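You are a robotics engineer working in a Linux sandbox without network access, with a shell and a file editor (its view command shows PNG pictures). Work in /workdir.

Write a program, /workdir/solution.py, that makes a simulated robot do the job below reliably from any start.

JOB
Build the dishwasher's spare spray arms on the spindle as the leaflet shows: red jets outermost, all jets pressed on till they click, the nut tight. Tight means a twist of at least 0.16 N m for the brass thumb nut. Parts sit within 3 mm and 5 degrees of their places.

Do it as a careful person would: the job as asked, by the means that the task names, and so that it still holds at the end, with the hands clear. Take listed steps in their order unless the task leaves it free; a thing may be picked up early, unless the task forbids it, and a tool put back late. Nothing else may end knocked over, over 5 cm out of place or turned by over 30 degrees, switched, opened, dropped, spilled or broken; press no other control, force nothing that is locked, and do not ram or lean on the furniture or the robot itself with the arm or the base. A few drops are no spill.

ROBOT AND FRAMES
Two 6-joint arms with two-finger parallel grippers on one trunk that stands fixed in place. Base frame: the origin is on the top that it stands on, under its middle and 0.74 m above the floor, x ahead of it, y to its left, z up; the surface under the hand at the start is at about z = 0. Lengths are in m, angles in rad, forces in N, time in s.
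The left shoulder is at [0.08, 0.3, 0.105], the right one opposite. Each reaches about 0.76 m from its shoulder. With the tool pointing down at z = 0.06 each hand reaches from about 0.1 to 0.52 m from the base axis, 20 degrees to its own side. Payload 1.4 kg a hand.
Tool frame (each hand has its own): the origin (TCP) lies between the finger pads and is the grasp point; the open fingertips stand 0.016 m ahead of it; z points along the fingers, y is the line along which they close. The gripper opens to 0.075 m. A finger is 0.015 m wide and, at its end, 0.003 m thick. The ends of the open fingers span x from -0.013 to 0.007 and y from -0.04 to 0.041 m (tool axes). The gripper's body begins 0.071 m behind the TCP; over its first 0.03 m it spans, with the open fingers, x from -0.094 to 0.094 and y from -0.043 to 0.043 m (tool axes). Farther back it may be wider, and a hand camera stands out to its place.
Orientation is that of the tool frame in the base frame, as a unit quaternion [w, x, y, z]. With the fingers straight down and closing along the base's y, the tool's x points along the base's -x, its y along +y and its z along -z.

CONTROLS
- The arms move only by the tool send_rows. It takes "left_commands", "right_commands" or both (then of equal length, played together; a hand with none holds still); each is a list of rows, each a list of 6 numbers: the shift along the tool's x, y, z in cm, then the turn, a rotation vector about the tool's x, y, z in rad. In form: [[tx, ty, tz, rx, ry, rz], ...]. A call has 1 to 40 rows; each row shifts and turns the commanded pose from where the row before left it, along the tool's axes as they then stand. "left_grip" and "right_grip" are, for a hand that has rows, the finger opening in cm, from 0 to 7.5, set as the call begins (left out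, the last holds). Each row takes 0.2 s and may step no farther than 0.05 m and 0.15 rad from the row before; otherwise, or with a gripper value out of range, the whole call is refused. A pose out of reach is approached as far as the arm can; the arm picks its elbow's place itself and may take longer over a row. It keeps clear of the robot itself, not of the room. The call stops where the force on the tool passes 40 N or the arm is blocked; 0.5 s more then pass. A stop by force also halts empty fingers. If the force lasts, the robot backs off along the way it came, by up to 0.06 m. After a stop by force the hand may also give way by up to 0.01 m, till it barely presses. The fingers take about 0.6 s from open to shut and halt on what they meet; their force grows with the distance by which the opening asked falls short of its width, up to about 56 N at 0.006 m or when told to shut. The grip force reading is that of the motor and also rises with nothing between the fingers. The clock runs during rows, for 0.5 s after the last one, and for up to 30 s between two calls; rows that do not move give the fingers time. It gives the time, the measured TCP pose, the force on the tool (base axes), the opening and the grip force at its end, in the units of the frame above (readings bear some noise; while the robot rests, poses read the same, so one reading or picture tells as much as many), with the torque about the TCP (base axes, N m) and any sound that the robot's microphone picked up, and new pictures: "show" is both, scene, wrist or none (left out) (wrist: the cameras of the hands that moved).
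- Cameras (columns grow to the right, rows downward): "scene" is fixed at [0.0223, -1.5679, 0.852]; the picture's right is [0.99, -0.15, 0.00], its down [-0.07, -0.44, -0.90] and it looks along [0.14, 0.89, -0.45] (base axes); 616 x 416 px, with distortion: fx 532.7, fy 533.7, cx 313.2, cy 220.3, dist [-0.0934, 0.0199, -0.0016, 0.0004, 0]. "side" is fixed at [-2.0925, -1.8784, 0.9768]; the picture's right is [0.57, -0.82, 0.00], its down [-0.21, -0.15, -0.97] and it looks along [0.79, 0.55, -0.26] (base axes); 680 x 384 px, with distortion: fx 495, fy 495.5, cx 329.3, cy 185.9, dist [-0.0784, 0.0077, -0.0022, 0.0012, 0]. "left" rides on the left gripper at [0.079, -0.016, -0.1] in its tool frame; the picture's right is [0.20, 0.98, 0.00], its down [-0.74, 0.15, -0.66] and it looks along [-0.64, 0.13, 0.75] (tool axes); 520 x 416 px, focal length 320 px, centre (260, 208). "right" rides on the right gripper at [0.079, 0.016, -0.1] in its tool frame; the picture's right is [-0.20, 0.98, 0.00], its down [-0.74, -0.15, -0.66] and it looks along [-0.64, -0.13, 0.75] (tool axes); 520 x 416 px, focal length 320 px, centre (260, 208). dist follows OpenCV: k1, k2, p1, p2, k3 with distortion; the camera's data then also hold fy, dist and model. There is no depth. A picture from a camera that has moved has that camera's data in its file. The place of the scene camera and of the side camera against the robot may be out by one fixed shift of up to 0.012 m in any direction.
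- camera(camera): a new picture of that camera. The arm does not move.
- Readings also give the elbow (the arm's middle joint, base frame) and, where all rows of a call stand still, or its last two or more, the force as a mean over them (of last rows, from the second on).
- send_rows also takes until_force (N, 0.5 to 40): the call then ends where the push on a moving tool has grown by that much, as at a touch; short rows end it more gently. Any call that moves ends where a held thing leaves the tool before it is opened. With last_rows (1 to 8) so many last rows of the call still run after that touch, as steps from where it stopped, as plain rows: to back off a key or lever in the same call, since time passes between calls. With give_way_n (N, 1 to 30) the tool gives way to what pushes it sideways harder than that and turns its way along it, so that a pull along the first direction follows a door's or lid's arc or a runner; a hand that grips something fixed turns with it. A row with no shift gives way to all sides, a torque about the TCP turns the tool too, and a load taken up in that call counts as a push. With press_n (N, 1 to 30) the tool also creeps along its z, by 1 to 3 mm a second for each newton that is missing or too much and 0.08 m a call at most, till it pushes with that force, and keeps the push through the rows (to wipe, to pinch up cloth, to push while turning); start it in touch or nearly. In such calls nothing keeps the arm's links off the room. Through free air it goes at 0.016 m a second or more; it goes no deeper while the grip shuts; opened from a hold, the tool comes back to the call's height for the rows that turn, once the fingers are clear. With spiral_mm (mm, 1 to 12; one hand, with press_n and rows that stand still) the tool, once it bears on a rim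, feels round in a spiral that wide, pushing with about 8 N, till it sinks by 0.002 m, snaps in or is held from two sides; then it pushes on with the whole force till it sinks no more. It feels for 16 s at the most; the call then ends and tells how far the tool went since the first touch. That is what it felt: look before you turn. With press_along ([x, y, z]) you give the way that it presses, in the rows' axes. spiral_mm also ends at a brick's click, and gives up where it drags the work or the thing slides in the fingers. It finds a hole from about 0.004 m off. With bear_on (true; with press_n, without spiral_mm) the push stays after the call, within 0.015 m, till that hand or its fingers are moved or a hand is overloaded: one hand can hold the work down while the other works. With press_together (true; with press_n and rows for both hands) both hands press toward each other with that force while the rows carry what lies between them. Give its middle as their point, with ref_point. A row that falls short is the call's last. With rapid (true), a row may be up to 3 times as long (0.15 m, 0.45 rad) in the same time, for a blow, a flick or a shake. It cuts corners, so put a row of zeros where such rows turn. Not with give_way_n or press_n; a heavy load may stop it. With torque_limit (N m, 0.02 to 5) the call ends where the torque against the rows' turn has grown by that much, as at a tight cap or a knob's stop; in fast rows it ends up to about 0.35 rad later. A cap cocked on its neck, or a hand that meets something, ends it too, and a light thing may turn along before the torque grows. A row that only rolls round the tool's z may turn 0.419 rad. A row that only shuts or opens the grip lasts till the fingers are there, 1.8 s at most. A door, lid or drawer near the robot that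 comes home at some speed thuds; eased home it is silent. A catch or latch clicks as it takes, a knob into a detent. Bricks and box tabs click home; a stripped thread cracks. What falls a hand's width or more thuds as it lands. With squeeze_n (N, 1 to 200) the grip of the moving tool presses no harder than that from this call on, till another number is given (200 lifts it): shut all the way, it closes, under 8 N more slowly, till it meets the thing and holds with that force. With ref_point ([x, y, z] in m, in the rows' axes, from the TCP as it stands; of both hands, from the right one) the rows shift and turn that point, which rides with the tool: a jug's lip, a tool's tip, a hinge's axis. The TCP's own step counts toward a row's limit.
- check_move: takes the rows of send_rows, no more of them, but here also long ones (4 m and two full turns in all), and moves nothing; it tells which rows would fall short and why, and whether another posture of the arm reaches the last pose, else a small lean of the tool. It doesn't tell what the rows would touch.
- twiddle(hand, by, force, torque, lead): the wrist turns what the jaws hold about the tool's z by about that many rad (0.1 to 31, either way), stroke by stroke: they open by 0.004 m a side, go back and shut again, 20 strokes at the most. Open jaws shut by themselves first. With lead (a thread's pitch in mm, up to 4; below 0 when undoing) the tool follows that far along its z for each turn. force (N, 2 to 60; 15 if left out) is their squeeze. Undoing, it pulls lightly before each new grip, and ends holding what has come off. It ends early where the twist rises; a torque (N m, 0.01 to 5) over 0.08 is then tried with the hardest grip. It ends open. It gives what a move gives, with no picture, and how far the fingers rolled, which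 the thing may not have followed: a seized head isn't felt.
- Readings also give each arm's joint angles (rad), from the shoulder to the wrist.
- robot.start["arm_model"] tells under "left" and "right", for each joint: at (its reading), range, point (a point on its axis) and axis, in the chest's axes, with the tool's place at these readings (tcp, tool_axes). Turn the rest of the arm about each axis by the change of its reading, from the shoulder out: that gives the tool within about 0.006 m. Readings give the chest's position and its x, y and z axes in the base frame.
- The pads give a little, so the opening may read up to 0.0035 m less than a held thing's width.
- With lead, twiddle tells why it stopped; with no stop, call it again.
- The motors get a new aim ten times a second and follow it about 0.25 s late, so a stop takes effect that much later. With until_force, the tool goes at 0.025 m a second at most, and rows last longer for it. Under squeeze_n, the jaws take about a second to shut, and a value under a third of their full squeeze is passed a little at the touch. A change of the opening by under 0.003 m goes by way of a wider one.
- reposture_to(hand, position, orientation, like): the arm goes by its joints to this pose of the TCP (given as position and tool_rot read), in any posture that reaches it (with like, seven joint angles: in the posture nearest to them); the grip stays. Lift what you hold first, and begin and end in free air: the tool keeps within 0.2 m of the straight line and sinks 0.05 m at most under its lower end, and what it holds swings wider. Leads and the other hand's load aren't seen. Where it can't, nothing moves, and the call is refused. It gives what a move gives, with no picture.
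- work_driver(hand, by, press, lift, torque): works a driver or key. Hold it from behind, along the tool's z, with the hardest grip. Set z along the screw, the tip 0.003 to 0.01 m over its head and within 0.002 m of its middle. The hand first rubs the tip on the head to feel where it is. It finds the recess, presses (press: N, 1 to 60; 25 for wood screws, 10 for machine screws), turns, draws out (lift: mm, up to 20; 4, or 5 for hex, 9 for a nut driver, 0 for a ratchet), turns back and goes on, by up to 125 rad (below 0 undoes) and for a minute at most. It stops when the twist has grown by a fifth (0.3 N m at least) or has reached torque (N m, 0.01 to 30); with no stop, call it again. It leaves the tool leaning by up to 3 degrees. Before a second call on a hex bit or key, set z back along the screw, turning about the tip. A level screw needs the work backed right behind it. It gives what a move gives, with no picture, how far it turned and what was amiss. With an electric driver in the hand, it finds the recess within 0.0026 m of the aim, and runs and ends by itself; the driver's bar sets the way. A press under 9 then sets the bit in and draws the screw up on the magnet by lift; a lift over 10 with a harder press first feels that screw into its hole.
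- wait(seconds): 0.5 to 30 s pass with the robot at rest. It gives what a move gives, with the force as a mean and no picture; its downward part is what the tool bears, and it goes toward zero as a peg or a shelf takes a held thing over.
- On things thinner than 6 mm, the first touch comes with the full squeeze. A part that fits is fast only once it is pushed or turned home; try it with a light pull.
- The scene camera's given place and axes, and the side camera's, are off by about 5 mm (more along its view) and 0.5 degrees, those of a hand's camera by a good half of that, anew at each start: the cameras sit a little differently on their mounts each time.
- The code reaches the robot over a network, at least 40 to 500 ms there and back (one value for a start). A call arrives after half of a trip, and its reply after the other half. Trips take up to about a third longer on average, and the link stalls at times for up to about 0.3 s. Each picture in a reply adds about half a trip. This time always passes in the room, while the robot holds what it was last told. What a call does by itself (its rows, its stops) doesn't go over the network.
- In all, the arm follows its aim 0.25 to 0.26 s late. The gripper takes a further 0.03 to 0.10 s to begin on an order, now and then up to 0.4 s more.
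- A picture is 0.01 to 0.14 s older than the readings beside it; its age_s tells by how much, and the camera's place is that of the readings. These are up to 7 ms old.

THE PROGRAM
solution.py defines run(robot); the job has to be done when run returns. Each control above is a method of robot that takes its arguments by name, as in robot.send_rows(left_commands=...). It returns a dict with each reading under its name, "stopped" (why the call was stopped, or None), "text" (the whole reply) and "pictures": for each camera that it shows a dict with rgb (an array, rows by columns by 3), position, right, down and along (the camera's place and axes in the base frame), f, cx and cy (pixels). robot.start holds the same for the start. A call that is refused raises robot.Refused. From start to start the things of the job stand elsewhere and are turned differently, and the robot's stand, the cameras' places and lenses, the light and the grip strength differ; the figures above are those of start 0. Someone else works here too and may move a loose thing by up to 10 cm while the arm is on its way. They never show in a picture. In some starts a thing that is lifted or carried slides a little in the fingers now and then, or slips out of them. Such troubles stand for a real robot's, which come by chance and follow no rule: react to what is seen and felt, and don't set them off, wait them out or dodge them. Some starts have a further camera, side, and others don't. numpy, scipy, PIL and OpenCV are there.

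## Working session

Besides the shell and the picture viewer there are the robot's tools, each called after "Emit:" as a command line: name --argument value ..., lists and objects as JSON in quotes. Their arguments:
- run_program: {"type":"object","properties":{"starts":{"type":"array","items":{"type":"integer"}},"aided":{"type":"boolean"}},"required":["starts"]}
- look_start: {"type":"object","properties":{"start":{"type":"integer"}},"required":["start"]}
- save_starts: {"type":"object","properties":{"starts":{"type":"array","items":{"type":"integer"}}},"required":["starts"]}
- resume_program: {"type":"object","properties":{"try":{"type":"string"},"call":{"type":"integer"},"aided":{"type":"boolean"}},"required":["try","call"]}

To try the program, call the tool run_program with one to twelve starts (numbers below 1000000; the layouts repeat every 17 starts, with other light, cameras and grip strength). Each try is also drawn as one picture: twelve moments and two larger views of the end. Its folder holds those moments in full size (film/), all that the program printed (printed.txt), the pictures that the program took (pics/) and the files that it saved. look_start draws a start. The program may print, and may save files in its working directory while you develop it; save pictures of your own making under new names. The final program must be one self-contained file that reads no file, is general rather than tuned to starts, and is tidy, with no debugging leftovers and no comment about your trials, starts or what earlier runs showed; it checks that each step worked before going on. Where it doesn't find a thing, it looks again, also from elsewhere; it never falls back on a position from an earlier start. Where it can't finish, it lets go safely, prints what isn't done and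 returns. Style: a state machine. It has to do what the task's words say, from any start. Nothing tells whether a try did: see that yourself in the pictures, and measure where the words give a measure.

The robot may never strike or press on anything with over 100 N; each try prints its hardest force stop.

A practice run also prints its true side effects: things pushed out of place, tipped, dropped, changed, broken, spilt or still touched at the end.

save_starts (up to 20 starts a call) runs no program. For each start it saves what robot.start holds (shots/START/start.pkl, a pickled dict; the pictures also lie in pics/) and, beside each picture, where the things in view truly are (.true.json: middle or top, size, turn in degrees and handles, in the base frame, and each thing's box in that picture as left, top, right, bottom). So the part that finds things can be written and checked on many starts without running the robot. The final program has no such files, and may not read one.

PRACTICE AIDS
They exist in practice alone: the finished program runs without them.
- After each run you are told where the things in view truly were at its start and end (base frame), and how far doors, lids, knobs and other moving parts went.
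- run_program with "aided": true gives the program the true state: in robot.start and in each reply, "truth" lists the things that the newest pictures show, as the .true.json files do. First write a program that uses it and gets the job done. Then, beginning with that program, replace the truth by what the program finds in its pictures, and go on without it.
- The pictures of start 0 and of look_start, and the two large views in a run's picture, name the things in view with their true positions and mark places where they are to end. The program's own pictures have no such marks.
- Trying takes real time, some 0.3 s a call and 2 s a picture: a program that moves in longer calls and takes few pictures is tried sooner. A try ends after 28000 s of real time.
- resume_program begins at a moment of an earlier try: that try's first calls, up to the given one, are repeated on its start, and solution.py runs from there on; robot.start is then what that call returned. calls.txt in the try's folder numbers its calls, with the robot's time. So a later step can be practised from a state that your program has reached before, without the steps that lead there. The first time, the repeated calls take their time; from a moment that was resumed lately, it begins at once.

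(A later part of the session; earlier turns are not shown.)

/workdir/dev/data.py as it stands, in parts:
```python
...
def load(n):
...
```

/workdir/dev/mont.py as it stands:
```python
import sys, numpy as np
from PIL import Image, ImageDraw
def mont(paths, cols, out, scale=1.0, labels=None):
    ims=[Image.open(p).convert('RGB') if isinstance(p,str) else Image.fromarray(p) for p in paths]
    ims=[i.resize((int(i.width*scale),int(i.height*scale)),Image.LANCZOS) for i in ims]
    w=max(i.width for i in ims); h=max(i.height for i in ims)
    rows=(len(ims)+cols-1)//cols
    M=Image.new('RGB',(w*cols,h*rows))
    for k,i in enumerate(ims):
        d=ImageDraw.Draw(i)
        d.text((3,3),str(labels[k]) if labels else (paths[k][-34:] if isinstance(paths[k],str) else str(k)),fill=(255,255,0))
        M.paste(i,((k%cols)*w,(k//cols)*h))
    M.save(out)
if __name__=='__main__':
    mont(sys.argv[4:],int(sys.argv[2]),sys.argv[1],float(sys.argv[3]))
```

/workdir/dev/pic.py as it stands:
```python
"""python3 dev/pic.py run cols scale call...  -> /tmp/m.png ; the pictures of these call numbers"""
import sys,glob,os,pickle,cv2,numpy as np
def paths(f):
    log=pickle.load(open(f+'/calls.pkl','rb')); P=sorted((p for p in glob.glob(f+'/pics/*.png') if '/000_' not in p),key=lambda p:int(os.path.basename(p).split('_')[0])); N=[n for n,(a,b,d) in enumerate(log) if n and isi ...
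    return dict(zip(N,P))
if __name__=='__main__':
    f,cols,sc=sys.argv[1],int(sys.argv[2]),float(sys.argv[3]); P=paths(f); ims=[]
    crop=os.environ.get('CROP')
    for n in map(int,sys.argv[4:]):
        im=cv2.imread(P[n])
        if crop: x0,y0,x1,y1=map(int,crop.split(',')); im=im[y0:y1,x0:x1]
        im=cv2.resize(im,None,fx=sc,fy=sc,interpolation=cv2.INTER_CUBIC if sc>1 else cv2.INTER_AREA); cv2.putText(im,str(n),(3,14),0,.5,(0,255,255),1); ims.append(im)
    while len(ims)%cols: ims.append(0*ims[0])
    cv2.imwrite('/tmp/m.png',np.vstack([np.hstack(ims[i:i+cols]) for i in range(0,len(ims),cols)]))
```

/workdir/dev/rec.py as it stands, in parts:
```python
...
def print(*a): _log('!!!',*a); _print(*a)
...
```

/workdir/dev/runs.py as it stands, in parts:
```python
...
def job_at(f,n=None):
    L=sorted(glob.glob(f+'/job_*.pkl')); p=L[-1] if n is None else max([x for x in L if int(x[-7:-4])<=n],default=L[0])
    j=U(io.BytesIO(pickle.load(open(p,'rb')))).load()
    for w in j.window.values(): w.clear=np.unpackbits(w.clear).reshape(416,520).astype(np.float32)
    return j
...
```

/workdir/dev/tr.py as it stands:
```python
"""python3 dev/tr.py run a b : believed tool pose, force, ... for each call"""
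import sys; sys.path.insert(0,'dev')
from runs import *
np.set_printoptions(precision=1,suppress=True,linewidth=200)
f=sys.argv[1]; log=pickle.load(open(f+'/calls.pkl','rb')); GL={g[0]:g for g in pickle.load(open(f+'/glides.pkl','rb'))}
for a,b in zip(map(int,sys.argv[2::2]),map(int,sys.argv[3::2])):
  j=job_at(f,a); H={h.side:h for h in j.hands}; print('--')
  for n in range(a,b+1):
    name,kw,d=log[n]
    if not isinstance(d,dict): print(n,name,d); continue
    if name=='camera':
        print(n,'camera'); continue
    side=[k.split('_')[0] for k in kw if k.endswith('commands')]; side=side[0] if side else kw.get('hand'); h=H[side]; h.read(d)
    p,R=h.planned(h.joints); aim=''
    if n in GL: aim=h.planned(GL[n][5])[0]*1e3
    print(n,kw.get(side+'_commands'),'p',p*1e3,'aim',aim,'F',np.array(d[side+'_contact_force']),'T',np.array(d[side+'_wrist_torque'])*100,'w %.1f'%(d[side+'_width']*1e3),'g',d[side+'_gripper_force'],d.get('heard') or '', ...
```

Emit:
run_program --starts '[1,5,20,26,41,47]' --aided true

```text
start 1: the program ran to its end; ended at 2378 s after 887 calls; force stops 0; side effects: none; picture: runs/035_start1/film.png
truly, at the start (base frame, m): slide ring middle [0.35, -0.193, 0.008], turned 31.0 degrees; wide wash arm middle [0.197, -0.044, 0.016], turned 119.0 degrees; spacer bush middle [0.502, -0.186, 0.011], turned -18.0 degrees; thin rinse arm middle [0.181, -0.409, 0.012], turned -102.0 degrees; brass thumb nut middle [0.361, -0.512, 0.011], turned -32.0 degrees; wash jet middle [0.329, 0.062, 0.011], turned -154.0 degrees; wash jet middle [0.32, -0.247, 0.011], turned 25.0 degrees; wash jet middle [0.403, -0.12, 0.011], turned 174.0 degrees; wash jet middle [0.42, 0.088, 0.01], turned -13.0 degrees; drive jet middle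 [0.388, -0.031, 0.011], turned 39.0 degrees; drive jet middle [0.512, -0.024, 0.011], turned 38.0 degrees; rinse jet middle [0.279, -0.361, 0.011], turned 45.0 degrees; rinse jet middle [0.405, -0.388, 0.011], turned -57.0 degrees; rinse jet middle [0.489, -0.278, 0.011], turned 124.0 degrees; rinse jet middle [0.259, -0.593, 0.011], turned -22.0 degrees; top rail middle [0.369, 0.295, 0.009], turned 0.0 degrees
truly, at the end (base frame, m): slide ring middle [0.389, -0.26, 0.034], turned -65.0 degrees; wide wash arm middle [0.389, -0.26, 0.051], turned 89.0 degrees; spacer bush middle [0.389, -0.26, 0.072], turned -70.0 degrees; thin rinse arm middle [0.389, -0.26, 0.09], turned 0.0 degrees; brass thumb nut middle [0.389, -0.26, 0.107], turned 51.0 degrees; wash jet middle [0.387, -0.353, 0.064], turned -83.0 degrees; wash jet middle [0.39, -0.167, 0.064], turned 116.0 degrees; wash jet middle [0.388, -0.315, 0.064], turned 17.0 degrees; wash jet middle [0.39, -0.205, 0.064], turned -46.0 degrees; drive jet middle [0.387, -0.391, 0.064], turned -105.0 degrees; drive jet middle [0.391, -0.129, 0.064], turned 85.0 degrees; rinse jet middle [0.451, -0.26, 0.101], turned 75.0 degrees; rinse jet middle [0.327, -0.26, 0.101], turned -50.0 degrees; rinse jet middle [0.277, -0.26, 0.101], turned -15.0 degrees; rinse jet middle [0.501, -0.26, 0.101], turned 46.0 degrees; shot glass rack middle [0.369, 0.47, 0.033], turned -90.0 degrees
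dropped slide ring from 62
the slide ring has slipped from the fingers
the blue wash jet isn't where it was
dropped blue wash jet from 99
the blue wash jet has slipped from the fingers
dropped yellow rinse jet from 56
the yellow rinse jet has slipped from the fingers
dropped blue wash jet from 67
the blue wash jet has slipped from the fingers
the blue wash jet didn't click
the blue wash jet didn't click
dropped red drive jet from 92
the red drive jet has slipped from the fingers
dropped spacer bush from 84
the spacer bush has slipped from the fingers
dropped yellow rinse jet from 49
the yellow rinse jet has slipped from the fingers
dropped brass thumb nut from 54
the brass thumb nut has slipped from the fingers
stopped: stopped in row 9 (right hand): the held thing left the tool; the commanded pose is now the measured one
the brass thumb nut has slipped from the fingers
done
clock 2378.0 cpu 179 calls 887

start 5: the program ran to its end; ended at 2167 s after 746 calls; force stops 0; side effects: none; picture: runs/035_start5/film.png
truly, at the start (base frame, m): slide ring middle [0.215, 0.15, 0.008], turned 71.0 degrees; wide wash arm middle [0.335, 0.284, 0.016], turned -176.0 degrees; thin rinse arm middle [0.23, -0.111, 0.013], turned -101.0 degrees; brass thumb nut middle [0.302, -0.294, 0.011], turned 164.0 degrees; wash jet middle [0.342, 0.085, 0.011], turned -20.0 degrees; wash jet middle [0.462, -0.195, 0.011], turned 81.0 degrees; wash jet middle [0.347, 0.136, 0.011], turned 1.0 degrees; wash jet middle [0.38, -0.005, 0.011], turned -73.0 degrees; drive jet middle [0.433, 0.088, 0.011], turned -47.0 degrees; drive jet middle [0.299, 0.064, 0.011], turned 124.0 degrees; rinse jet middle [0.34, -0.034, 0.011], turned -139.0 degrees; rinse jet middle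 [0.349, -0.108, 0.011], turned 117.0 degrees; rinse jet middle [0.315, -0.178, 0.011], turned -33.0 degrees; rinse jet middle [0.317, -0.426, 0.008], turned 29.0 degrees; push pin middle [0.409, 0.385, 0.024], turned -90.0 degrees; push pin middle [0.359, 0.385, 0.024], turned -90.0 degrees
truly, at the end (base frame, m): wide wash arm middle [0.389, -0.06, 0.051], turned 90.0 degrees; spacer bush middle [0.389, -0.06, 0.072], turned 54.0 degrees; thin rinse arm middle [0.389, -0.06, 0.09], turned -179.0 degrees; brass thumb nut middle [0.389, -0.06, 0.107], turned -120.0 degrees; wash jet middle [0.389, -0.005, 0.064], turned -86.0 degrees; wash jet middle [0.389, -0.153, 0.064], turned 171.0 degrees; wash jet middle [0.388, 0.033, 0.064], turned -29.0 degrees; wash jet middle [0.389, -0.115, 0.064], turned -64.0 degrees; drive jet middle [0.388, 0.071, 0.064], turned 3.0 degrees; drive jet middle [0.39, -0.191, 0.064], turned 110.0 degrees; rinse jet middle [0.327, -0.061, 0.101], turned 136.0 degrees; rinse jet middle [0.451, -0.059, 0.101], turned 75.0 degrees; rinse jet middle [0.501, -0.058, 0.101], turned -42.0 degrees; rinse jet middle [0.277, -0.062, 0.101], turned 59.0 degrees; top rail middle [0.369, 0.443, 0.009], turned 0.0 degrees; top rail middle [0.369, 0.495, 0.009], turned 0.0 degrees
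dropped slide ring from 75
the slide ring has slipped from the fingers
dropped blue wash jet from 48
the blue wash jet has slipped from the fingers
dropped yellow rinse jet from 42
the yellow rinse jet has slipped from the fingers
dropped blue wash jet from 85
the blue wash jet has slipped from the fingers
dropped red drive jet from 66
the red drive jet has slipped from the fingers
dropped spacer bush from 85
the spacer bush has slipped from the fingers
dropped yellow rinse jet from 42
the yellow rinse jet has slipped from the fingers
dropped brass thumb nut from 63
the brass thumb nut has slipped from the fingers
done
clock 2167.4 cpu 164 calls 746

start 20: the program ran to its end; ended at 2489 s after 888 calls; force stops 0; side effects: none; picture: runs/035_start20/film.png
truly, at the start (base frame, m): slide ring middle [0.439, 0.276, 0.008], turned -148.0 degrees; wide wash arm middle [0.248, 0.124, 0.016], turned 97.0 degrees; spacer bush middle [0.368, -0.24, 0.011], turned -87.0 degrees; thin rinse arm middle [0.408, -0.423, 0.01], turned 3.0 degrees; brass thumb nut middle [0.3, -0.169, 0.011], turned 55.0 degrees; wash jet middle [0.369, 0.266, 0.011], turned 86.0 degrees; wash jet middle [0.113, -0.061, 0.008], turned -30.0 degrees; wash jet middle [0.348, -0.181, 0.011], turned -9.0 degrees; wash jet middle [0.071, 0.053, 0.008], turned -123.0 degrees; drive jet middle [0.332, 0.187, 0.011], turned 169.0 degrees; drive jet middle [0.468, 0.207, 0.011], turned 15.0 degrees; rinse jet middle [0.201, -0.194, 0.011], turned -148.0 degrees; rinse jet middle [0.159, 0.067, 0.009], turned -58.0 degrees; rack tag middle [0.424, 0.353, 0.02], turned -90.0 degrees; push pin middle [0.359, 0.385, 0.024], turned -90.0 degrees; rack tag middle [0.424, 0.395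, 0.02], turned -90.0 degrees
truly, at the end (base frame, m): slide ring middle [0.339, -0.06, 0.034], turned 160.0 degrees; wide wash arm middle [0.339, -0.06, 0.051], turned 89.0 degrees; spacer bush middle [0.339, -0.06, 0.072], turned 33.0 degrees; thin rinse arm middle [0.339, -0.06, 0.09], turned 0.0 degrees; brass thumb nut middle [0.339, -0.06, 0.107], turned 128.0 degrees; wash jet middle [0.34, 0.033, 0.064], turned -2.0 degrees; wash jet middle [0.339, -0.005, 0.064], turned -122.0 degrees; wash jet middle [0.338, -0.115, 0.064], turned 88.0 degrees; wash jet middle [0.338, -0.153, 0.064], turned -31.0 degrees; drive jet middle [0.337, -0.191, 0.064], turned -179.0 degrees; drive jet middle [0.34, 0.071, 0.064], turned -84.0 degrees; rinse jet middle [0.227, -0.059, 0.101], turned -158.0 degrees; rinse jet middle [0.277, -0.06, 0.101], turned -11.0 degrees; rinse jet middle [0.451, -0.061, 0.101], turned 6.0 degrees; rinse jet middle [0.401, -0.061, 0.101], turned 154.0 degrees; push pin middle [0.209, 0.385, 0.024], turned -90.0 degrees
dropped slide ring from 62
the slide ring has slipped from the fingers
dropped blue wash jet from 73
the blue wash jet has slipped from the fingers
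dropped yellow rinse jet from 44
the yellow rinse jet has slipped from the fingers
dropped blue wash jet from 73
the blue wash jet has slipped from the fingers
dropped red drive jet from 67
the red drive jet has slipped from the fingers
the spacer bush isn't where it was
dropped spacer bush from 72
the spacer bush has slipped from the fingers
the yellow rinse jet doesn't lie as it seemed to
dropped yellow rinse jet from 97
the yellow rinse jet has slipped from the fingers
the yellow rinse jet didn't click
dropped brass thumb nut from 64
the brass thumb nut has slipped from the fingers
stopped: stopped in row 20 (right hand): the held thing left the tool; the commanded pose is now the measured one
done
clock 2489.2 cpu 197 calls 888

start 26: the program ran to its end; ended at 2690 s after 929 calls; force stops 0; side effects: none; picture: runs/035_start26/film.png
truly, at the start (base frame, m): slide ring middle [0.454, 0.255, 0.008], turned 77.0 degrees; wide wash arm middle [0.14, 0.075, 0.013], turned -96.0 degrees; spacer bush middle [0.503, -0.366, 0.011], turned 35.0 degrees; thin rinse arm middle [0.508, -0.31, 0.013], turned -177.0 degrees; brass thumb nut middle [0.297, -0.047, 0.011], turned -104.0 degrees; wash jet middle [0.317, 0.088, 0.011], turned -45.0 degrees; wash jet middle [0.527, 0.22, 0.01], turned 12.0 degrees; wash jet middle [0.507, -0.084, 0.011], turned -112.0 degrees; drive jet middle [0.382, 0.014, 0.011], turned 24.0 degrees; drive jet middle [0.5, -0.126, 0.011], turned 40.0 degrees; rinse jet middle [0.367, -0.237, 0.011], turned 134.0 degrees; rinse jet middle [0.34, -0.171, 0.011], turned -174.0 degrees; rinse jet middle [0.231, -0.303, 0.011], turned 158.0 degrees; rinse jet middle [0.169, -0.264, 0.008], turned -123.0 degrees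; push pin middle [0.409, 0.385, 0.024], turned -90.0 degrees; push pin middle [0.359, 0.385, 0.024], turned -90.0 degrees
truly, at the end (base frame, m): wide wash arm middle [0.389, -0.06, 0.051], turned -89.0 degrees; spacer bush middle [0.389, -0.06, 0.072], turned 73.0 degrees; thin rinse arm middle [0.389, -0.06, 0.09], turned -180.0 degrees; brass thumb nut middle [0.389, -0.06, 0.107], turned 154.0 degrees; wash jet middle [0.391, -0.153, 0.064], turned -43.0 degrees; wash jet middle [0.388, -0.005, 0.064], turned 81.0 degrees; wash jet middle [0.387, 0.033, 0.064], turned -172.0 degrees; wash jet middle [0.39, -0.115, 0.064], turned -86.0 degrees; drive jet middle [0.392, -0.191, 0.064], turned 24.0 degrees; drive jet middle [0.386, 0.071, 0.064], turned 90.0 degrees; rinse jet middle [0.451, -0.06, 0.101], turned 72.0 degrees; rinse jet middle [0.327, -0.06, 0.101], turned -179.0 degrees; rinse jet middle [0.501, -0.06, 0.101], turned -34.0 degrees; rinse jet middle [0.277, -0.06, 0.101], turned -95.0 degrees; top rail middle [0.369, 0.495, 0.009], turned 0.0 degrees; face gasket middle [0.179, -0.675, 0.014], turned -90.0 degrees
dropped slide ring from 62
the slide ring has slipped from the fingers
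dropped red drive jet from 65
the red drive jet has slipped from the fingers
dropped brass thumb nut from 87
the brass thumb nut has slipped from the fingers
dropped blue wash jet from 61
the blue wash jet has slipped from the fingers
dropped blue wash jet from 83
the blue wash jet has slipped from the fingers
dropped spacer bush from 43
the spacer bush has slipped from the fingers
dropped yellow rinse jet from 47
the yellow rinse jet has slipped from the fingers
dropped yellow rinse jet from 100
the yellow rinse jet has slipped from the fingers
the yellow rinse jet didn't click
done
clock 2689.6 cpu 198 calls 929

start 41: the program ran to its end; ended at 341 s after 132 calls; force stops 0; side effects: none; picture: runs/035_start41/film.png
truly, at the start (base frame, m): slide ring middle [0.095, 0.15, 0.005], turned 155.0 degrees; wide wash arm middle [0.272, 0.207, 0.016], turned -91.0 degrees; spacer bush middle [0.453, 0.038, 0.011], turned 87.0 degrees; thin rinse arm middle [0.179, -0.183, 0.01], turned 83.0 degrees; brass thumb nut middle [0.346, -0.183, 0.011], turned 103.0 degrees; wash jet middle [0.354, 0.397, 0.008], turned 36.0 degrees; wash jet middle [0.411, 0.385, 0.011], turned -75.0 degrees; wash jet middle [0.468, 0.223, 0.011], turned 13.0 degrees; wash jet middle [0.412, 0.317, 0.011], turned -11.0 degrees; drive jet middle [0.369, 0.191, 0.011], turned -172.0 degrees; drive jet middle [0.159, 0.206, 0.008], turned 126.0 degrees; rinse jet middle [0.417, -0.085, 0.011], turned -53.0 degrees; rinse jet middle [0.376, -0.015, 0.011], turned 54.0 degrees; rinse jet middle [0.494, -0.076, 0.011], turned 180.0 degrees; rinse jet middle [0.358, 0.097, 0.011], turned 117.0 degrees; rack tag middle [0.474, 0.453, 0.02], turned -90.0 degrees
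truly, at the end (base frame, m): slide ring middle [0.024, 0.208, 0.005], turned 168.0 degrees; wide wash arm middle [0.272, 0.207, 0.016], turned -91.0 degrees; spacer bush middle [0.453, 0.038, 0.011], turned 87.0 degrees; thin rinse arm middle [0.179, -0.183, 0.01], turned 83.0 degrees; brass thumb nut middle [0.346, -0.183, 0.011], turned 103.0 degrees; wash jet middle [0.412, 0.317, 0.011], turned -11.0 degrees; drive jet middle [0.369, 0.191, 0.011], turned -172.0 degrees; drive jet middle [0.159, 0.206, 0.008], turned 126.0 degrees; rinse jet middle [0.417, -0.085, 0.011], turned -53.0 degrees; rinse jet middle [0.376, -0.015, 0.011], turned 54.0 degrees; rinse jet middle [0.494, -0.076, 0.011], turned 180.0 degrees; rinse jet middle [0.358, 0.097, 0.011], turned 117.0 degrees; face gasket middle [0.179, -0.575, 0.014], turned -90.0 degrees; spray face middle [0.269, -0.57, 0.008], turned -90.0 degrees; top rail middle [0.369, 0.543, 0.009], turned 0.0 degrees; rubber bumper middle [0.369, -0.575, 0.016], turned -90.0 degrees
the slide ring isn't where it was
stopped: the arm strays from its way
stopped: no clear way
stopped: no clear way
stopped: no clear way
stopped: no clear way
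stopped: no clear way
stopped: no clear way
stopped: no clear way
stopped: no clear way
stopped: no clear way
stopped: no clear way
can't go on: too many tries at recovering
not done: slide ring, wide wash arm, blue wash jet, red drive jet, spacer bush, thin rinse arm, yellow rinse jet, brass thumb nut, tightening the nut
clock 340.4 cpu 93 calls 132

start 47: the program ran to its end; ended at 2425 s after 844 calls; force stops 0; side effects: none; picture: runs/035_start47/film.png
truly, at the start (base frame, m): slide ring middle [0.367, 0.334, 0.008], turned 62.0 degrees; wide wash arm middle [0.13, 0.115, 0.015], turned 3.0 degrees; spacer bush middle [0.187, -0.23, 0.011], turned -31.0 degrees; thin rinse arm middle [0.152, -0.087, 0.013], turned 2.0 degrees; brass thumb nut middle [0.255, -0.023, 0.011], turned -176.0 degrees; wash jet middle [0.41, 0.087, 0.011], turned -128.0 degrees; wash jet middle [0.497, 0.27, 0.008], turned 132.0 degrees; wash jet middle [0.408, 0.268, 0.011], turned -126.0 degrees; drive jet middle [0.313, 0.053, 0.011], turned 101.0 degrees; rinse jet middle [0.371, -0.077, 0.011], turned 130.0 degrees; rinse jet middle [0.478, -0.274, 0.009], turned 28.0 degrees; rinse jet middle [0.314, -0.234, 0.011], turned 106.0 degrees; rinse jet middle [0.101, -0.137, 0.008], turned 109.0 degrees; rack tag middle [0.424, 0.403, 0.02], turned -90.0 degrees; push pin middle [0.359, 0.435, 0.024], turned -90.0 degrees; rack tag middle [0.424, 0.445, 0.02], turned -90.0 degrees
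truly, at the end (base frame, m): slide ring middle [0.339, -0.01, 0.034], turned -44.0 degrees; wide wash arm middle [0.339, -0.01, 0.051], turned 91.0 degrees; spacer bush middle [0.339, -0.01, 0.072], turned 30.0 degrees; thin rinse arm middle [0.339, -0.01, 0.09], turned 0.0 degrees; brass thumb nut middle [0.339, -0.01, 0.107], turned 97.0 degrees; wash jet middle [0.34, -0.065, 0.064], turned 153.0 degrees; wash jet middle [0.337, 0.083, 0.064], turned -25.0 degrees; wash jet middle [0.338, 0.045, 0.064], turned -12.0 degrees; wash jet middle [0.341, -0.103, 0.064], turned 167.0 degrees; drive jet middle [0.342, -0.141, 0.064], turned 127.0 degrees; drive jet middle [0.336, 0.121, 0.064], turned 6.0 degrees; rinse jet middle [0.277, -0.009, 0.101], turned 76.0 degrees; rinse jet middle [0.451, -0.011, 0.101], turned 44.0 degrees; rinse jet middle [0.401, -0.01, 0.101], turned 88.0 degrees; rinse jet middle [0.227, -0.009, 0.101], turned 55.0 degrees; top rail middle [0.319, 0.493, 0.009], turned 0.0 degrees
dropped slide ring from 62
the slide ring has slipped from the fingers
dropped red drive jet from 53
the red drive jet has slipped from the fingers
the red drive jet isn't where it was
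dropped yellow rinse jet from 95
the yellow rinse jet has slipped from the fingers
dropped brass thumb nut from 95
the brass thumb nut has slipped from the fingers
dropped blue wash jet from 78
the blue wash jet has slipped from the fingers
dropped blue wash jet from 48
the blue wash jet has slipped from the fingers
the blue wash jet didn't click
dropped spacer bush from 52
the spacer bush has slipped from the fingers
dropped yellow rinse jet from 82
the yellow rinse jet has slipped from the fingers
the yellow rinse jet didn't click
the yellow rinse jet has shifted in the fingers
done
clock 2424.7 cpu 173 calls 844
```

```bash
cd /workdir; cat runs/035_start41/log.txt | cut -c1-260 | tail -60; cat runs/035_start41/calls.txt | tail -50 | cut -c1-200
```

```text
#100 t=231 cpu=40 FETCH
!!! stopped: no clear way
#103 t=245 cpu=44 RECOVER
      look #106 spindle [] arms [] new []
#106 t=252 cpu=44 CHOOSE
   plan slide ring right cost 4.3 tilt 0.80 open 48 at [ 28.4 206.7   9. ] yaw 52 -> [389.2  39.4  29. ] 
#106 t=252 cpu=46 FETCH
!!! stopped: no clear way
#106 t=252 cpu=49 RECOVER
      look #109 spindle [] arms [] new []
#109 t=262 cpu=49 CHOOSE
   plan slide ring right cost 4.3 tilt 0.80 open 48 at [ 28.4 206.7   9. ] yaw 52 -> [389.2  39.4  29. ] 
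#109 t=262 cpu=50 FETCH
!!! stopped: no clear way
#109 t=262 cpu=53 RECOVER
      look #112 spindle [] arms [] new []
#112 t=271 cpu=54 CHOOSE
   plan slide ring right cost 4.3 tilt 0.80 open 48 at [ 28.4 206.7   9. ] yaw 52 -> [389.2  39.4  29. ] 
#112 t=271 cpu=55 FETCH
!!! stopped: no clear way
#112 t=271 cpu=58 RECOVER
      look #115 spindle [] arms [] new []
#115 t=280 cpu=59 CHOOSE
   plan slide ring right cost 4.3 tilt 0.80 open 48 at [ 28.4 206.7   9. ] yaw 52 -> [389.2  39.4  29. ] 
#115 t=280 cpu=60 FETCH
!!! stopped: no clear way
#115 t=280 cpu=63 RECOVER
      look #118 spindle [] arms [] new []
#118 t=289 cpu=64 CHOOSE
   plan slide ring right cost 4.3 tilt 0.80 open 48 at [ 28.4 206.7   9. ] yaw 52 -> [389.2  39.4  29. ] 
#118 t=289 cpu=65 FETCH
!!! stopped: no clear way
#118 t=289 cpu=69 RECOVER
      look #121 spindle [] arms [] new []
#121 t=299 cpu=69 CHOOSE
   plan slide ring right cost 4.3 tilt 0.80 open 48 at [ 28.4 206.7   9. ] yaw 52 -> [389.2  39.4  29. ] 
#121 t=299 cpu=71 FETCH
!!! stopped: no clear way
#121 t=299 cpu=75 RECOVER
      look #124 spindle [] arms [] new []
#124 t=309 cpu=75 CHOOSE
   plan slide ring right cost 4.3 tilt 0.80 open 48 at [ 28.4 206.7   9. ] yaw 52 -> [389.2  39.4  29. ] 
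#124 t=309 cpu=77 FETCH
!!! stopped: no clear way
#124 t=309 cpu=80 RECOVER
      look #127 spindle [] arms [] new []
#127 t=320 cpu=81 CHOOSE
   plan slide ring right cost 4.3 tilt 0.80 open 48 at [ 28.4 206.7   9. ] yaw 52 -> [389.2  39.4  29. ] 
#127 t=320 cpu=82 FETCH
!!! stopped: no clear way
#127 t=320 cpu=86 RECOVER
      look #130 spindle [] arms [] new []
#130 t=330 cpu=87 CHOOSE
   plan slide ring right cost 4.3 tilt 0.80 open 48 at [ 28.4 206.7   9. ] yaw 52 -> [389.2  39.4  29. ] 
#130 t=330 cpu=89 FETCH
!!! stopped: no clear way
#130 t=330 cpu=93 RECOVER
!!! can't go on: too many tries at recovering
#130 t=330 cpu=93 GIVE_UP
!!! not done: slide ring, wide wash arm, blue wash jet, red drive jet, spacer bush, thin rinse arm, yellow rinse jet, brass thumb nut, tightening the nut
83 174.4 s reposture_to
84 180.6 s send_rows
85 180.8 s camera
86 185.5 s send_rows
87 193.8 s send_rows
88 194.7 s reposture_to
89 200.2 s send_rows
90 201.2 s reposture_to
91 201.4 s camera
92 212.4 s send_rows
93 213.9 s send_rows
94 214.8 s reposture_to
95 220.6 s send_rows
96 224.3 s send_rows
97 225.3 s reposture_to
98 226.9 s send_rows
99 230.9 s send_rows
100 231.1 s camera
101 241.6 s send_rows
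102 244.3 s send_rows
103 245.2 s reposture_to
104 249.9 s send_rows
105 252.5 s send_rows
106 252.7 s camera
107 259.1 s send_rows
108 261.7 s send_rows
109 261.9 s camera
110 268.3 s send_rows
111 270.8 s send_rows
112 271.1 s camera
113 277.5 s send_rows
114 280.1 s send_rows
115 280.3 s camera
116 286.5 s send_rows
117 289.0 s send_rows
118 289.2 s camera
119 296.3 s send_rows
120 298.9 s send_rows
121 299.1 s camera
122 306.7 s send_rows
123 309.3 s send_rows
124 309.5 s camera
125 316.9 s send_rows
126 319.5 s send_rows
127 319.7 s camera
128 327.1 s send_rows
129 329.7 s send_rows
130 329.9 s camera
131 337.9 s send_rows
132 340.4 s send_rows
```

View /workdir/runs/035_start41/film.png

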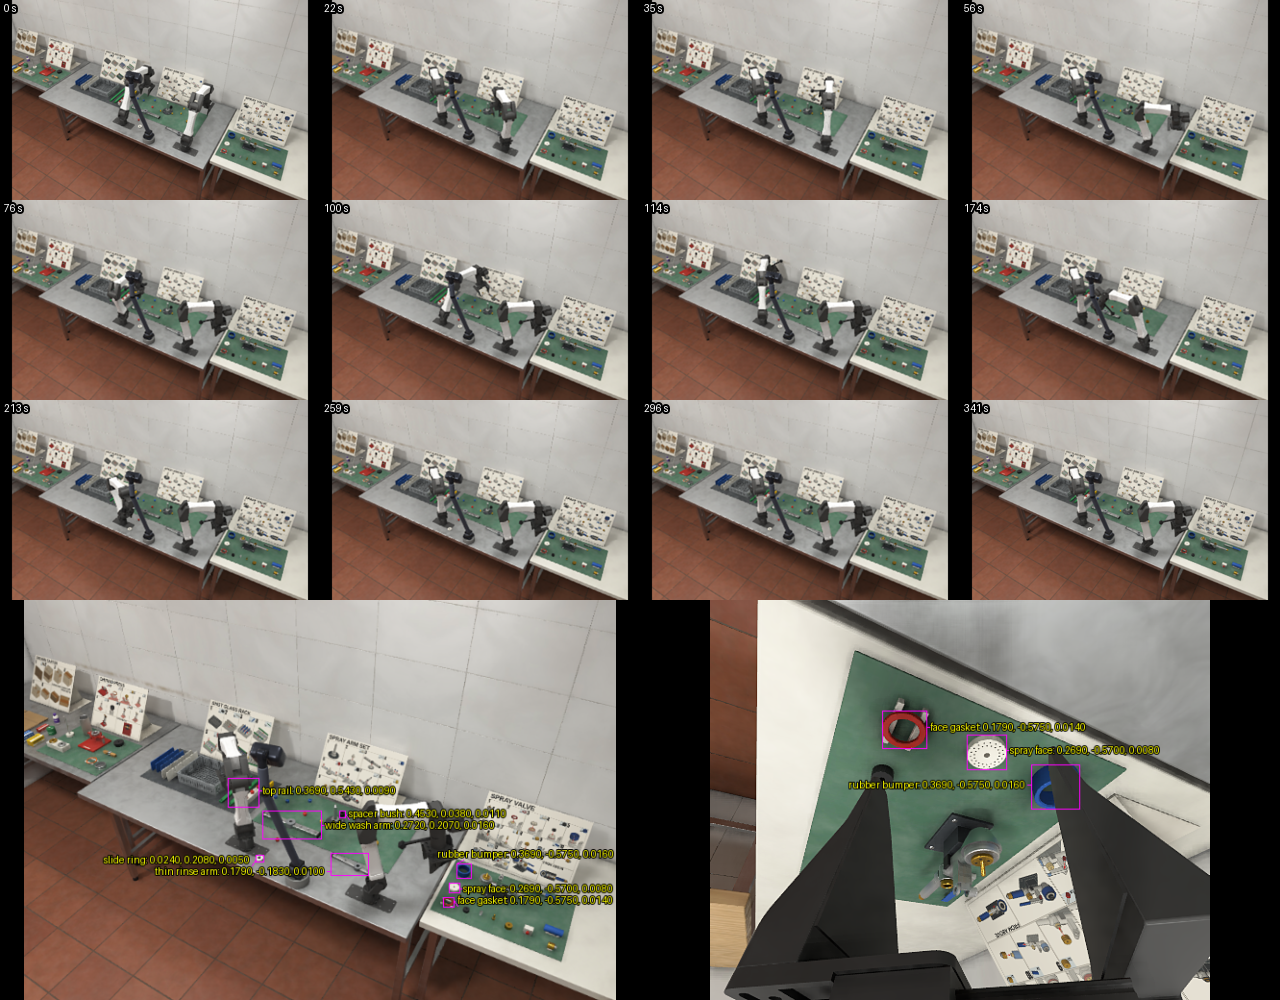

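```bash
cd /workdir; cat runs/035_start41/log.txt | cut -c1-260 | head -60; python3 dev/tr.py runs/035_start41 82 104; cat dev/runs.py; ls runs/035_start41 runs/035_start41/pics | head -80
```

```text
#0 t=0 cpu=1 SURVEY
#81 t=135 cpu=34 CHOOSE
   plan slide ring right cost 1.2 tilt 0.60 open 48 at [ 94.8 150.5   8.9] yaw 98 -> [389.2  39.4  29. ] 
#81 t=135 cpu=35 FETCH
      settle #84 z 58 miss [-0.6 -1.8  1.5] sag [-1.  4.  0. -7. -2. -2.]
      look #85 spindle [] arms [] new []
!!! the slide ring isn't where it was
    true-believed [-70.8  57.6   0.6] tilt 0 yaw 168.0
#85 t=181 cpu=36 CHOOSE
#85 t=181 cpu=36 SEARCH
      look #91 spindle [] arms [] new [('slide ring', array([ 28.4, 206.7,   9. ]))]
#91 t=201 cpu=37 CHOOSE
   plan slide ring left cost 2.8 tilt 0.15 open 48 at [ 28.4 206.7   9. ] yaw 180 -> [389.2  39.4  29. ] 
#91 t=201 cpu=38 FETCH
      settle #96 z 58 miss [ -9.7 -13.4  13.6] sag [-4.  6. 25. 18. -9.  3.]
!!! stopped: the arm strays from its way
#97 t=225 cpu=39 RECOVER
      look #100 spindle [] arms [] new [('slide ring', array([ 27.6, 200.9,   9. ]))]
#100 t=231 cpu=39 CHOOSE
   plan slide ring right cost 4.3 tilt 0.80 open 48 at [ 28.4 206.7   9. ] yaw 52 -> [389.2  39.4  29. ] 
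#100 t=231 cpu=40 FETCH
!!! stopped: no clear way
#103 t=245 cpu=44 RECOVER
      look #106 spindle [] arms [] new []
#106 t=252 cpu=44 CHOOSE
   plan slide ring right cost 4.3 tilt 0.80 open 48 at [ 28.4 206.7   9. ] yaw 52 -> [389.2  39.4  29. ] 
#106 t=252 cpu=46 FETCH
!!! stopped: no clear way
#106 t=252 cpu=49 RECOVER
      look #109 spindle [] arms [] new []
#109 t=262 cpu=49 CHOOSE
   plan slide ring right cost 4.3 tilt 0.80 open 48 at [ 28.4 206.7   9. ] yaw 52 -> [389.2  39.4  29. ] 
#109 t=262 cpu=50 FETCH
!!! stopped: no clear way
#109 t=262 cpu=53 RECOVER
      look #112 spindle [] arms [] new []
#112 t=271 cpu=54 CHOOSE
   plan slide ring right cost 4.3 tilt 0.80 open 48 at [ 28.4 206.7   9. ] yaw 52 -> [389.2  39.4  29. ] 
#112 t=271 cpu=55 FETCH
!!! stopped: no clear way
#112 t=271 cpu=58 RECOVER
      look #115 spindle [] arms [] new []
#115 t=280 cpu=59 CHOOSE
   plan slide ring right cost 4.3 tilt 0.80 open 48 at [ 28.4 206.7   9. ] yaw 52 -> [389.2  39.4  29. ] 
#115 t=280 cpu=60 FETCH
!!! stopped: no clear way
#115 t=280 cpu=63 RECOVER
      look #118 spindle [] arms [] new []
#118 t=289 cpu=64 CHOOSE
   plan slide ring right cost 4.3 tilt 0.80 open 48 at [ 28.4 206.7   9. ] yaw 52 -> [389.2  39.4  29. ] 
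#118 t=289 cpu=65 FETCH
!!! stopped: no clear way
#118 t=289 cpu=69 RECOVER
      look #121 spindle [] arms [] new []
#121 t=299 cpu=69 CHOOSE
   plan slide ring right cost 4.3 tilt 0.80 open 48 at [ 28.4 206.7   9. ] yaw 52 -> [389.2  39.4  29. ] 
#121 t=299 cpu=71 FETCH
!!! stopped: no clear way
#121 t=299 cpu=75 RECOVER
      look #124 spindle [] arms [] new []
"""helpers to read a dev run: shots with truth, saved jobs"""
import sys; sys.path.insert(0,'dev')
from data import *
import json,io,re
KN={'slide ring':S.RING,'wide wash arm':S.WIDE,'spacer bush':S.BUSH,'thin rinse arm':S.THIN,'brass thumb nut':S.NUT,'wash jet':S.BLUE,'drive jet':S.RED,'rinse jet':S.YELLOW}
_K={k.name:k for k in S.PARTS+(S.SPINDLE,*S.ON_SIDE.values(),*S.UPTURNED.values())}
class U(pickle.Unpickler):
    def persistent_load(s,p): return _K[p[1]] if p[0]=='kind' else getattr(S,p[1])
def job_at(f,n=None):
    L=sorted(glob.glob(f+'/job_*.pkl')); p=L[-1] if n is None else max([x for x in L if int(x[-7:-4])<=n],default=L[0])
    j=U(io.BytesIO(pickle.load(open(p,'rb')))).load()
    for w in j.window.values(): w.clear=np.unpackbits(w.clear).reshape(416,520).astype(np.float32)
    return j
def states(f):
    return [(int(m[1]),m[2]) for m in (re.match(r'#(\d+) t=\d+ cpu=\d+ (\w+)',l) for l in open(f+'/log.txt')) if m]
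def pictures(f,hands):
    """yields call number, state, shot, truth, path"""
    log=pickle.load(open(f+'/calls.pkl','rb')); st=states(f); H={h.side:h for h in hands}
    P=sorted((p for p in glob.glob(f+'/pics/*.png') if '/000_' not in p),key=lambda p:int(os.path.basename(p).split('_')[0])); i=0
    links=pickle.load(open(f+'/links.pkl','rb')) if os.path.exists(f+'/links.pkl') else {}
    W={}
    for n,(name,kw,d) in enumerate(log):
        if isinstance(d,dict): W.update({k:v for k,v in d.items() if k.endswith('_width')})
        if n==0 or not isinstance(d,dict): continue
        for side,pic in (d.get('pictures') or {}).items():
            p=P[i]; i+=1; assert side in p,(p,n)
            h=H[side]; ax=h.picture_axes(pic)@h.mount[1].T; seed=np.array(d[side+'_joint angles'])[h.chain.used] if side+'_joint angles' in d else h.joints
            q=h.chain.inverse(pic['position']-ax@h.mount[0],ax,seed)[0]; h.joints=q
            s=S.Shot(h,cv2.imread(p)[...,::-1].copy(),links.get(n,q+h.bending(q)),W[side+'_width'],pic['f'],np.array([259.5,207.5])).locate(); s.q=q
            yield n,([x for k,x in st if k<n] or [''])[-1],s,d.get('truth',[]),p
runs/035_start41:
calls.pkl
calls.txt
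film
film.png
glides.pkl
job_081.pkl
job_085.pkl
job_091.pkl
job_100.pkl
job_106.pkl
job_109.pkl
job_112.pkl
job_115.pkl
job_118.pkl
job_121.pkl
job_124.pkl
job_127.pkl
job_130.pkl
links.pkl
log.txt
pics
printed.txt
solution.py

runs/035_start41/pics:
000_left.json
000_left.png
000_right.json
000_right.png
000_scene.json
000_scene.png
000_side.json
000_side.png
009_right.json
009_right.png
011_right.json
011_right.png
014_right.json
014_right.png
016_right.json
016_right.png
019_right.json
019_right.png
022_right.json
022_right.png
024_right.json
024_right.png
026_right.json
026_right.png
029_right.json
029_right.png
031_right.json
031_right.png
033_right.json
033_right.png
036_right.json
036_right.png
038_right.json
038_right.png
040_right.json
040_right.png
043_right.json
043_right.png
045_right.json
045_right.png
048_right.json
048_right.png
050_right.json
050_right.png
053_right.json
053_right.png
056_left.json
056_left.png
058_left.json
058_left.png
061_left.json
061_left.png
063_left.json
063_left.pngTraceback (most recent call last):
  File "/workdir/dev/tr.py", line 7, in <module>
    j=job_at(f,a); H={h.side:h for h in j.hands}; print('--')
  File "/workdir/dev/runs.py", line 11, in job_at
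    j=U(io.BytesIO(pickle.load(open(p,'rb')))).load()
  File "/workdir/dev/runs.py", line 8, in persistent_load
    def persistent_load(s,p): return _K[p[1]] if p[0]=='kind' else getattr(S,p[1])
                                                                   ~~~~~~~^^^^^^^^
AttributeError: module 'sol' has no attribute 'Exp'
```

```bash
cd /workdir; sed -i "s/else getattr(S,p\[1\])/else getattr(S,p[1],S.Job)/" dev/runs.py; cat dev/data.py; python3 dev/tr.py runs/035_start41 91 104; python3 - <<'E'
import pickle
L=pickle.load(open('runs/035_start41/calls.pkl','rb'))
import numpy as np
for n in range(91,101):
    name,kw,d=L[n]
    print(n,name,{k:(len(v) if isinstance(v,list) else v) for k,v in kw.items()})
    if isinstance(d,dict): print('   ',d.get('left_joint angles'),d.get('left_position'),d.get('left_contact_force'),d.get('stopped'),d['text'][:100].replace('\n',' '))
E
python3 dev/pic.py runs/035_start41 3 0.8 85 91 100
```

```text
import sys,glob,pickle,os,importlib.util
os.environ.setdefault('OMP_NUM_THREADS','1')
sys.path.insert(0,'dev')
import numpy as np,cv2
from mont import mont
np.set_printoptions(precision=2,suppress=True,linewidth=220)
def module():
    src=''.join(open(f).read() for f in sorted(glob.glob('src/*.py'))); name=f'/tmp/sol_{os.getpid()}.py'; open(name,'w').write(src)
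    spec=importlib.util.spec_from_file_location('sol',name); m=importlib.util.module_from_spec(spec); sys.modules['sol']=m; spec.loader.exec_module(m); return m
S=module()
KIND={'slide ring':'ring','wide wash arm':'wide','spacer bush':'bush','thin rinse arm':'thin','brass thumb nut':'nut','wash jet':'blue','drive jet':'red','rinse jet':'yellow'}
class Fake:
    class Refused(Exception): pass
    def __init__(s,st): s.start=st
def folder(n): return (glob.glob(f'runs/023_start{n}')+glob.glob(f'runs/024_start{n}'))[0]
def truth(n):
    log=pickle.load(open(folder(n%17)+'/calls.pkl','rb')); T={}
    for _,_,d in log:
        for t in d.get('truth',[]):
            k=[k for k in T if k[0]==t['name'] and np.hypot(k[1]-t['centre'][0],k[2]-t['centre'][1])<.012]
            if k: del T[k[0]]
            T[(t['name'],*t['centre'][:2])]=t
    T=list(T.values()); tag=[t for t in T if t['name']=='push pin']; y=tag[0]['centre'][1]-.385; X={'rack tag':.474,'top rail':.369,'spray face':.269,'shot glass rack':.369}; x=[t['centre'][0]-X[t['name']] for t in T if t['name'] in X][0]
    out=[(KIND[t['name']],np.array(t['centre'][:2]+[t['foot_top_z'][1]]),np.radians(t['yaw']),t['tilt']) for t in T if t['name'] in KIND]
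    return out+[('spindle',np.array([.3887+x,-.0602+y,.009]),0,0)]
def load(n):
    f=folder(n); log=pickle.load(open(f+'/calls.pkl','rb')); sh=pickle.load(open(f+'/shots.pkl','rb')); fake=Fake(log[0][2])
    H={s:S.Hand(fake,s) for s in('right','left')}; P=sorted(p for p in glob.glob(f+'/pics/*.png') if '/000_' not in p); assert len(P)==len(sh)
    shots=[]
    for p,(side,q,w,k,_) in zip(P,sh):
        h=H[side]; pic=log[k][2]['pictures'][side]; ax=h.picture_axes(pic)@h.mount[1].T; qr=h.chain.inverse(pic['position']-ax@h.mount[0],ax,q)[0]; e=(qr-q)/np.radians([0.2,0.05,0.03,0.06,0.12,0.07])
        shots.append(S.Shot(h,cv2.imread(p)[...,::-1].copy(),qr+h.bending(qr)-S.PLAY*np.clip(e,-1,1),w,pic['f'],np.array([259.5,207.5])).locate())
    return H,shots
--
91 camera
92 40 p [ 29.6 203.7 159.7] aim  F [-0.8 -1.6  2.1] T [-16.   5.   6.] w 48.0 g 0.0  
93 4 p [ 26.  200.8 159. ] aim  F [ 0.5 -1.8  1.2] T [-15.  13.   3.] w 48.0 g 0.1  
94 None p [ 26.  200.8 159. ] aim  F [ 0.8 -2.   0.4] T [-13.  11.   7.] w 48.0 g 0.0  
95 25 p [ 20.7 192.4  73.5] aim [ 30.  206.7  58.2] F [-2.2 -3.5 16. ] T [124. -52.   8.] w 47.5 g 0.0  
96 15 p [ 20.4 193.5  71.7] aim [ 30.  206.7  58.2] F [-4.  -5.5 21.1] T [149. -54.   4.] w 47.4 g 0.1  
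97 None p [ 21.5 190.7  74.1] aim  F [ 1.6 -1.7  3.1] T [ 54. -19.  -5.] w 48.0 g 0.1  
98 4 p [ 19.6 186.5  75.2] aim  F [ 0.6 -1.   0.8] T [ 3. -7. -5.] w 55.9 g 0.0  
99 16 p [ 19.9 191.3 142.1] aim [ 20.4 193.5 141.7] F [-0.1  0.3  0. ] T [-5. -4. -3.] w 56.0 g 0.1  
100 camera
101 40 p [240.9 367.4 165.1] aim  F [-2.9 -1.7 -3.7] T [ -4.  -9. -11.] w 74.5 g 0.0  
102 10 p [199.3 441.9 168.1] aim  F [-0.4 -0.9 -1.3] T [ 6. -5. -6.] w 74.5 g 0.0  
103 None p [199.4 441.9 168. ] aim  F [-0.6  0.4 -1.4] T [  4.  -1. -10.] w 74.5 g 0.1  
104 4 p [ 182.1 -471.8  175.6] aim  F [ 0.4 -1.   1. ] T [-1.  1.  4.] w 75.1 g 0.0  
91 camera {'camera': 'left'}Traceback (most recent call last):
  File "<stdin>", line 7, in <module>
KeyError: 'text'
```

View /tmp/m.png

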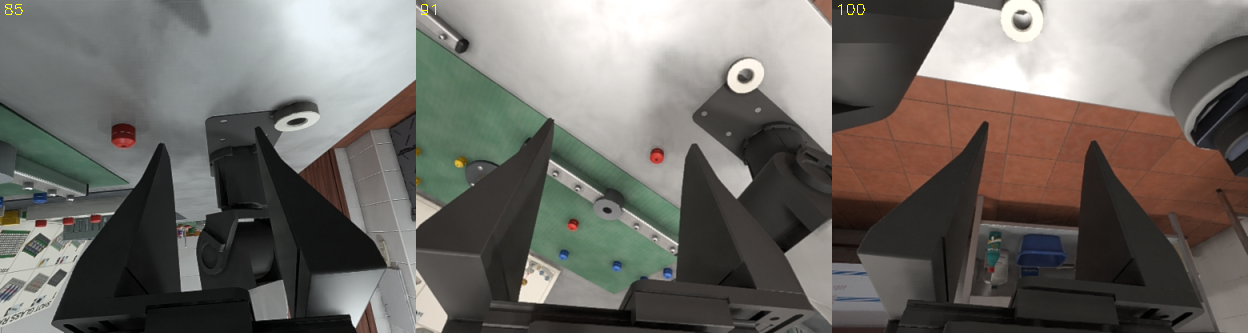

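```bash
cd /workdir; python3 - <<'E'
import sys; sys.path.insert(0,'dev')
from runs import *
L=pickle.load(open('runs/035_start41/calls.pkl','rb'))
j=job_at('runs/035_start41',91); h=j.hands[1]
print(h.chain.low,h.chain.high); print(h.chain.points*1e3, h.chain.axes,h.chain.home,h.error[12:15]*1e3)
for n in range(91,101):
    name,kw,d=L[n]
    if isinstance(d,dict) and 'left_elbow' in d: print(n,name,d.get('left_joint angles'),d.get('left_position'),d.get('left_elbow'),d.get('left_contact_force'),d.get('left_wrist_torque'))
E
ls runs/035_start41/film
```

```text
[-2.58 -1.54  0.5  -1.54  0.03 -2.06] [3.02 2.06 3.05 1.54 3.11 2.06]
[[ 60.  300.   64.2]
 [ 80.  299.8 105.1]
 [192.5 298.8 343.9]
 [444.8 296.5 344.6]
 [483.4 296.2 270.2]
 [443.5 296.1 235.3]] [[ 0.    0.   -1.  ]
 [ 0.01  1.    0.  ]
 [ 0.01  1.    0.  ]
 [ 0.01  1.    0.  ]
 [ 1.   -0.01 -0.01]
 [ 0.01  0.01  1.  ]] [0.01 0.44 1.37 1.34 1.56 0.02] [25.57  2.98 -2.4 ]
92 send_rows [2.182, -0.578, 0.0, 2.047, 1.438, 1.466, -0.808] [-0.0086, 0.1773, 0.1675] [0.1322, 0.4024, 0.3262] [-0.8, -1.6, 2.1] [-0.16, 0.05, 0.06]
93 send_rows [2.218, -0.581, 0.0, 2.051, 1.438, 1.461, -0.939] [-0.0132, 0.175, 0.1674] [0.1336, 0.4005, 0.3299] [0.5, -1.8, 1.2] [-0.15, 0.13, 0.03]
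94 reposture_to [2.218, -0.581, 0.0, 2.051, 1.438, 1.461, -0.939] [-0.0132, 0.175, 0.1674] [0.1336, 0.4005, 0.3299] [0.8, -2.0, 0.4] [-0.13, 0.11, 0.07]
95 send_rows [2.225, -0.648, 0.0, 2.424, 1.087, 1.464, -0.953] [-0.0201, 0.1659, 0.0835] [0.1463, 0.4091, 0.3147] [-2.2, -3.5, 16.0] [1.24, -0.52, 0.08]
96 send_rows [2.22, -0.646, 0.0, 2.429, 1.084, 1.454, -0.958] [-0.0204, 0.1669, 0.0816] [0.1444, 0.4086, 0.316] [-4.0, -5.5, 21.1] [1.49, -0.54, 0.04]
97 reposture_to [2.217, -0.653, 0.0, 2.424, 1.086, 1.466, -0.967] [-0.0191, 0.1641, 0.0843] [0.1469, 0.411, 0.3169] [1.6, -1.7, 3.1] [0.54, -0.19, -0.05]
98 send_rows [2.218, -0.648, 0.0, 2.417, 1.072, 1.473, -0.97] [-0.021, 0.16, 0.0859] [0.1446, 0.4092, 0.3174] [0.6, -1.0, 0.8] [0.03, -0.07, -0.05]
99 send_rows [2.218, -0.606, 0.0, 2.133, 1.332, 1.463, -0.958] [-0.0197, 0.1654, 0.1521] [0.1384, 0.4054, 0.3214] [-0.1, 0.3, 0.0] [-0.05, -0.04, -0.03]
00_0s.png
01_22s.png
02_35s.png
03_56s.png
04_76s.png
05_100s.png
06_114s.png
07_174s.png
08_213s.png
09_259s.png
10_296s.png
11_341s.png
```

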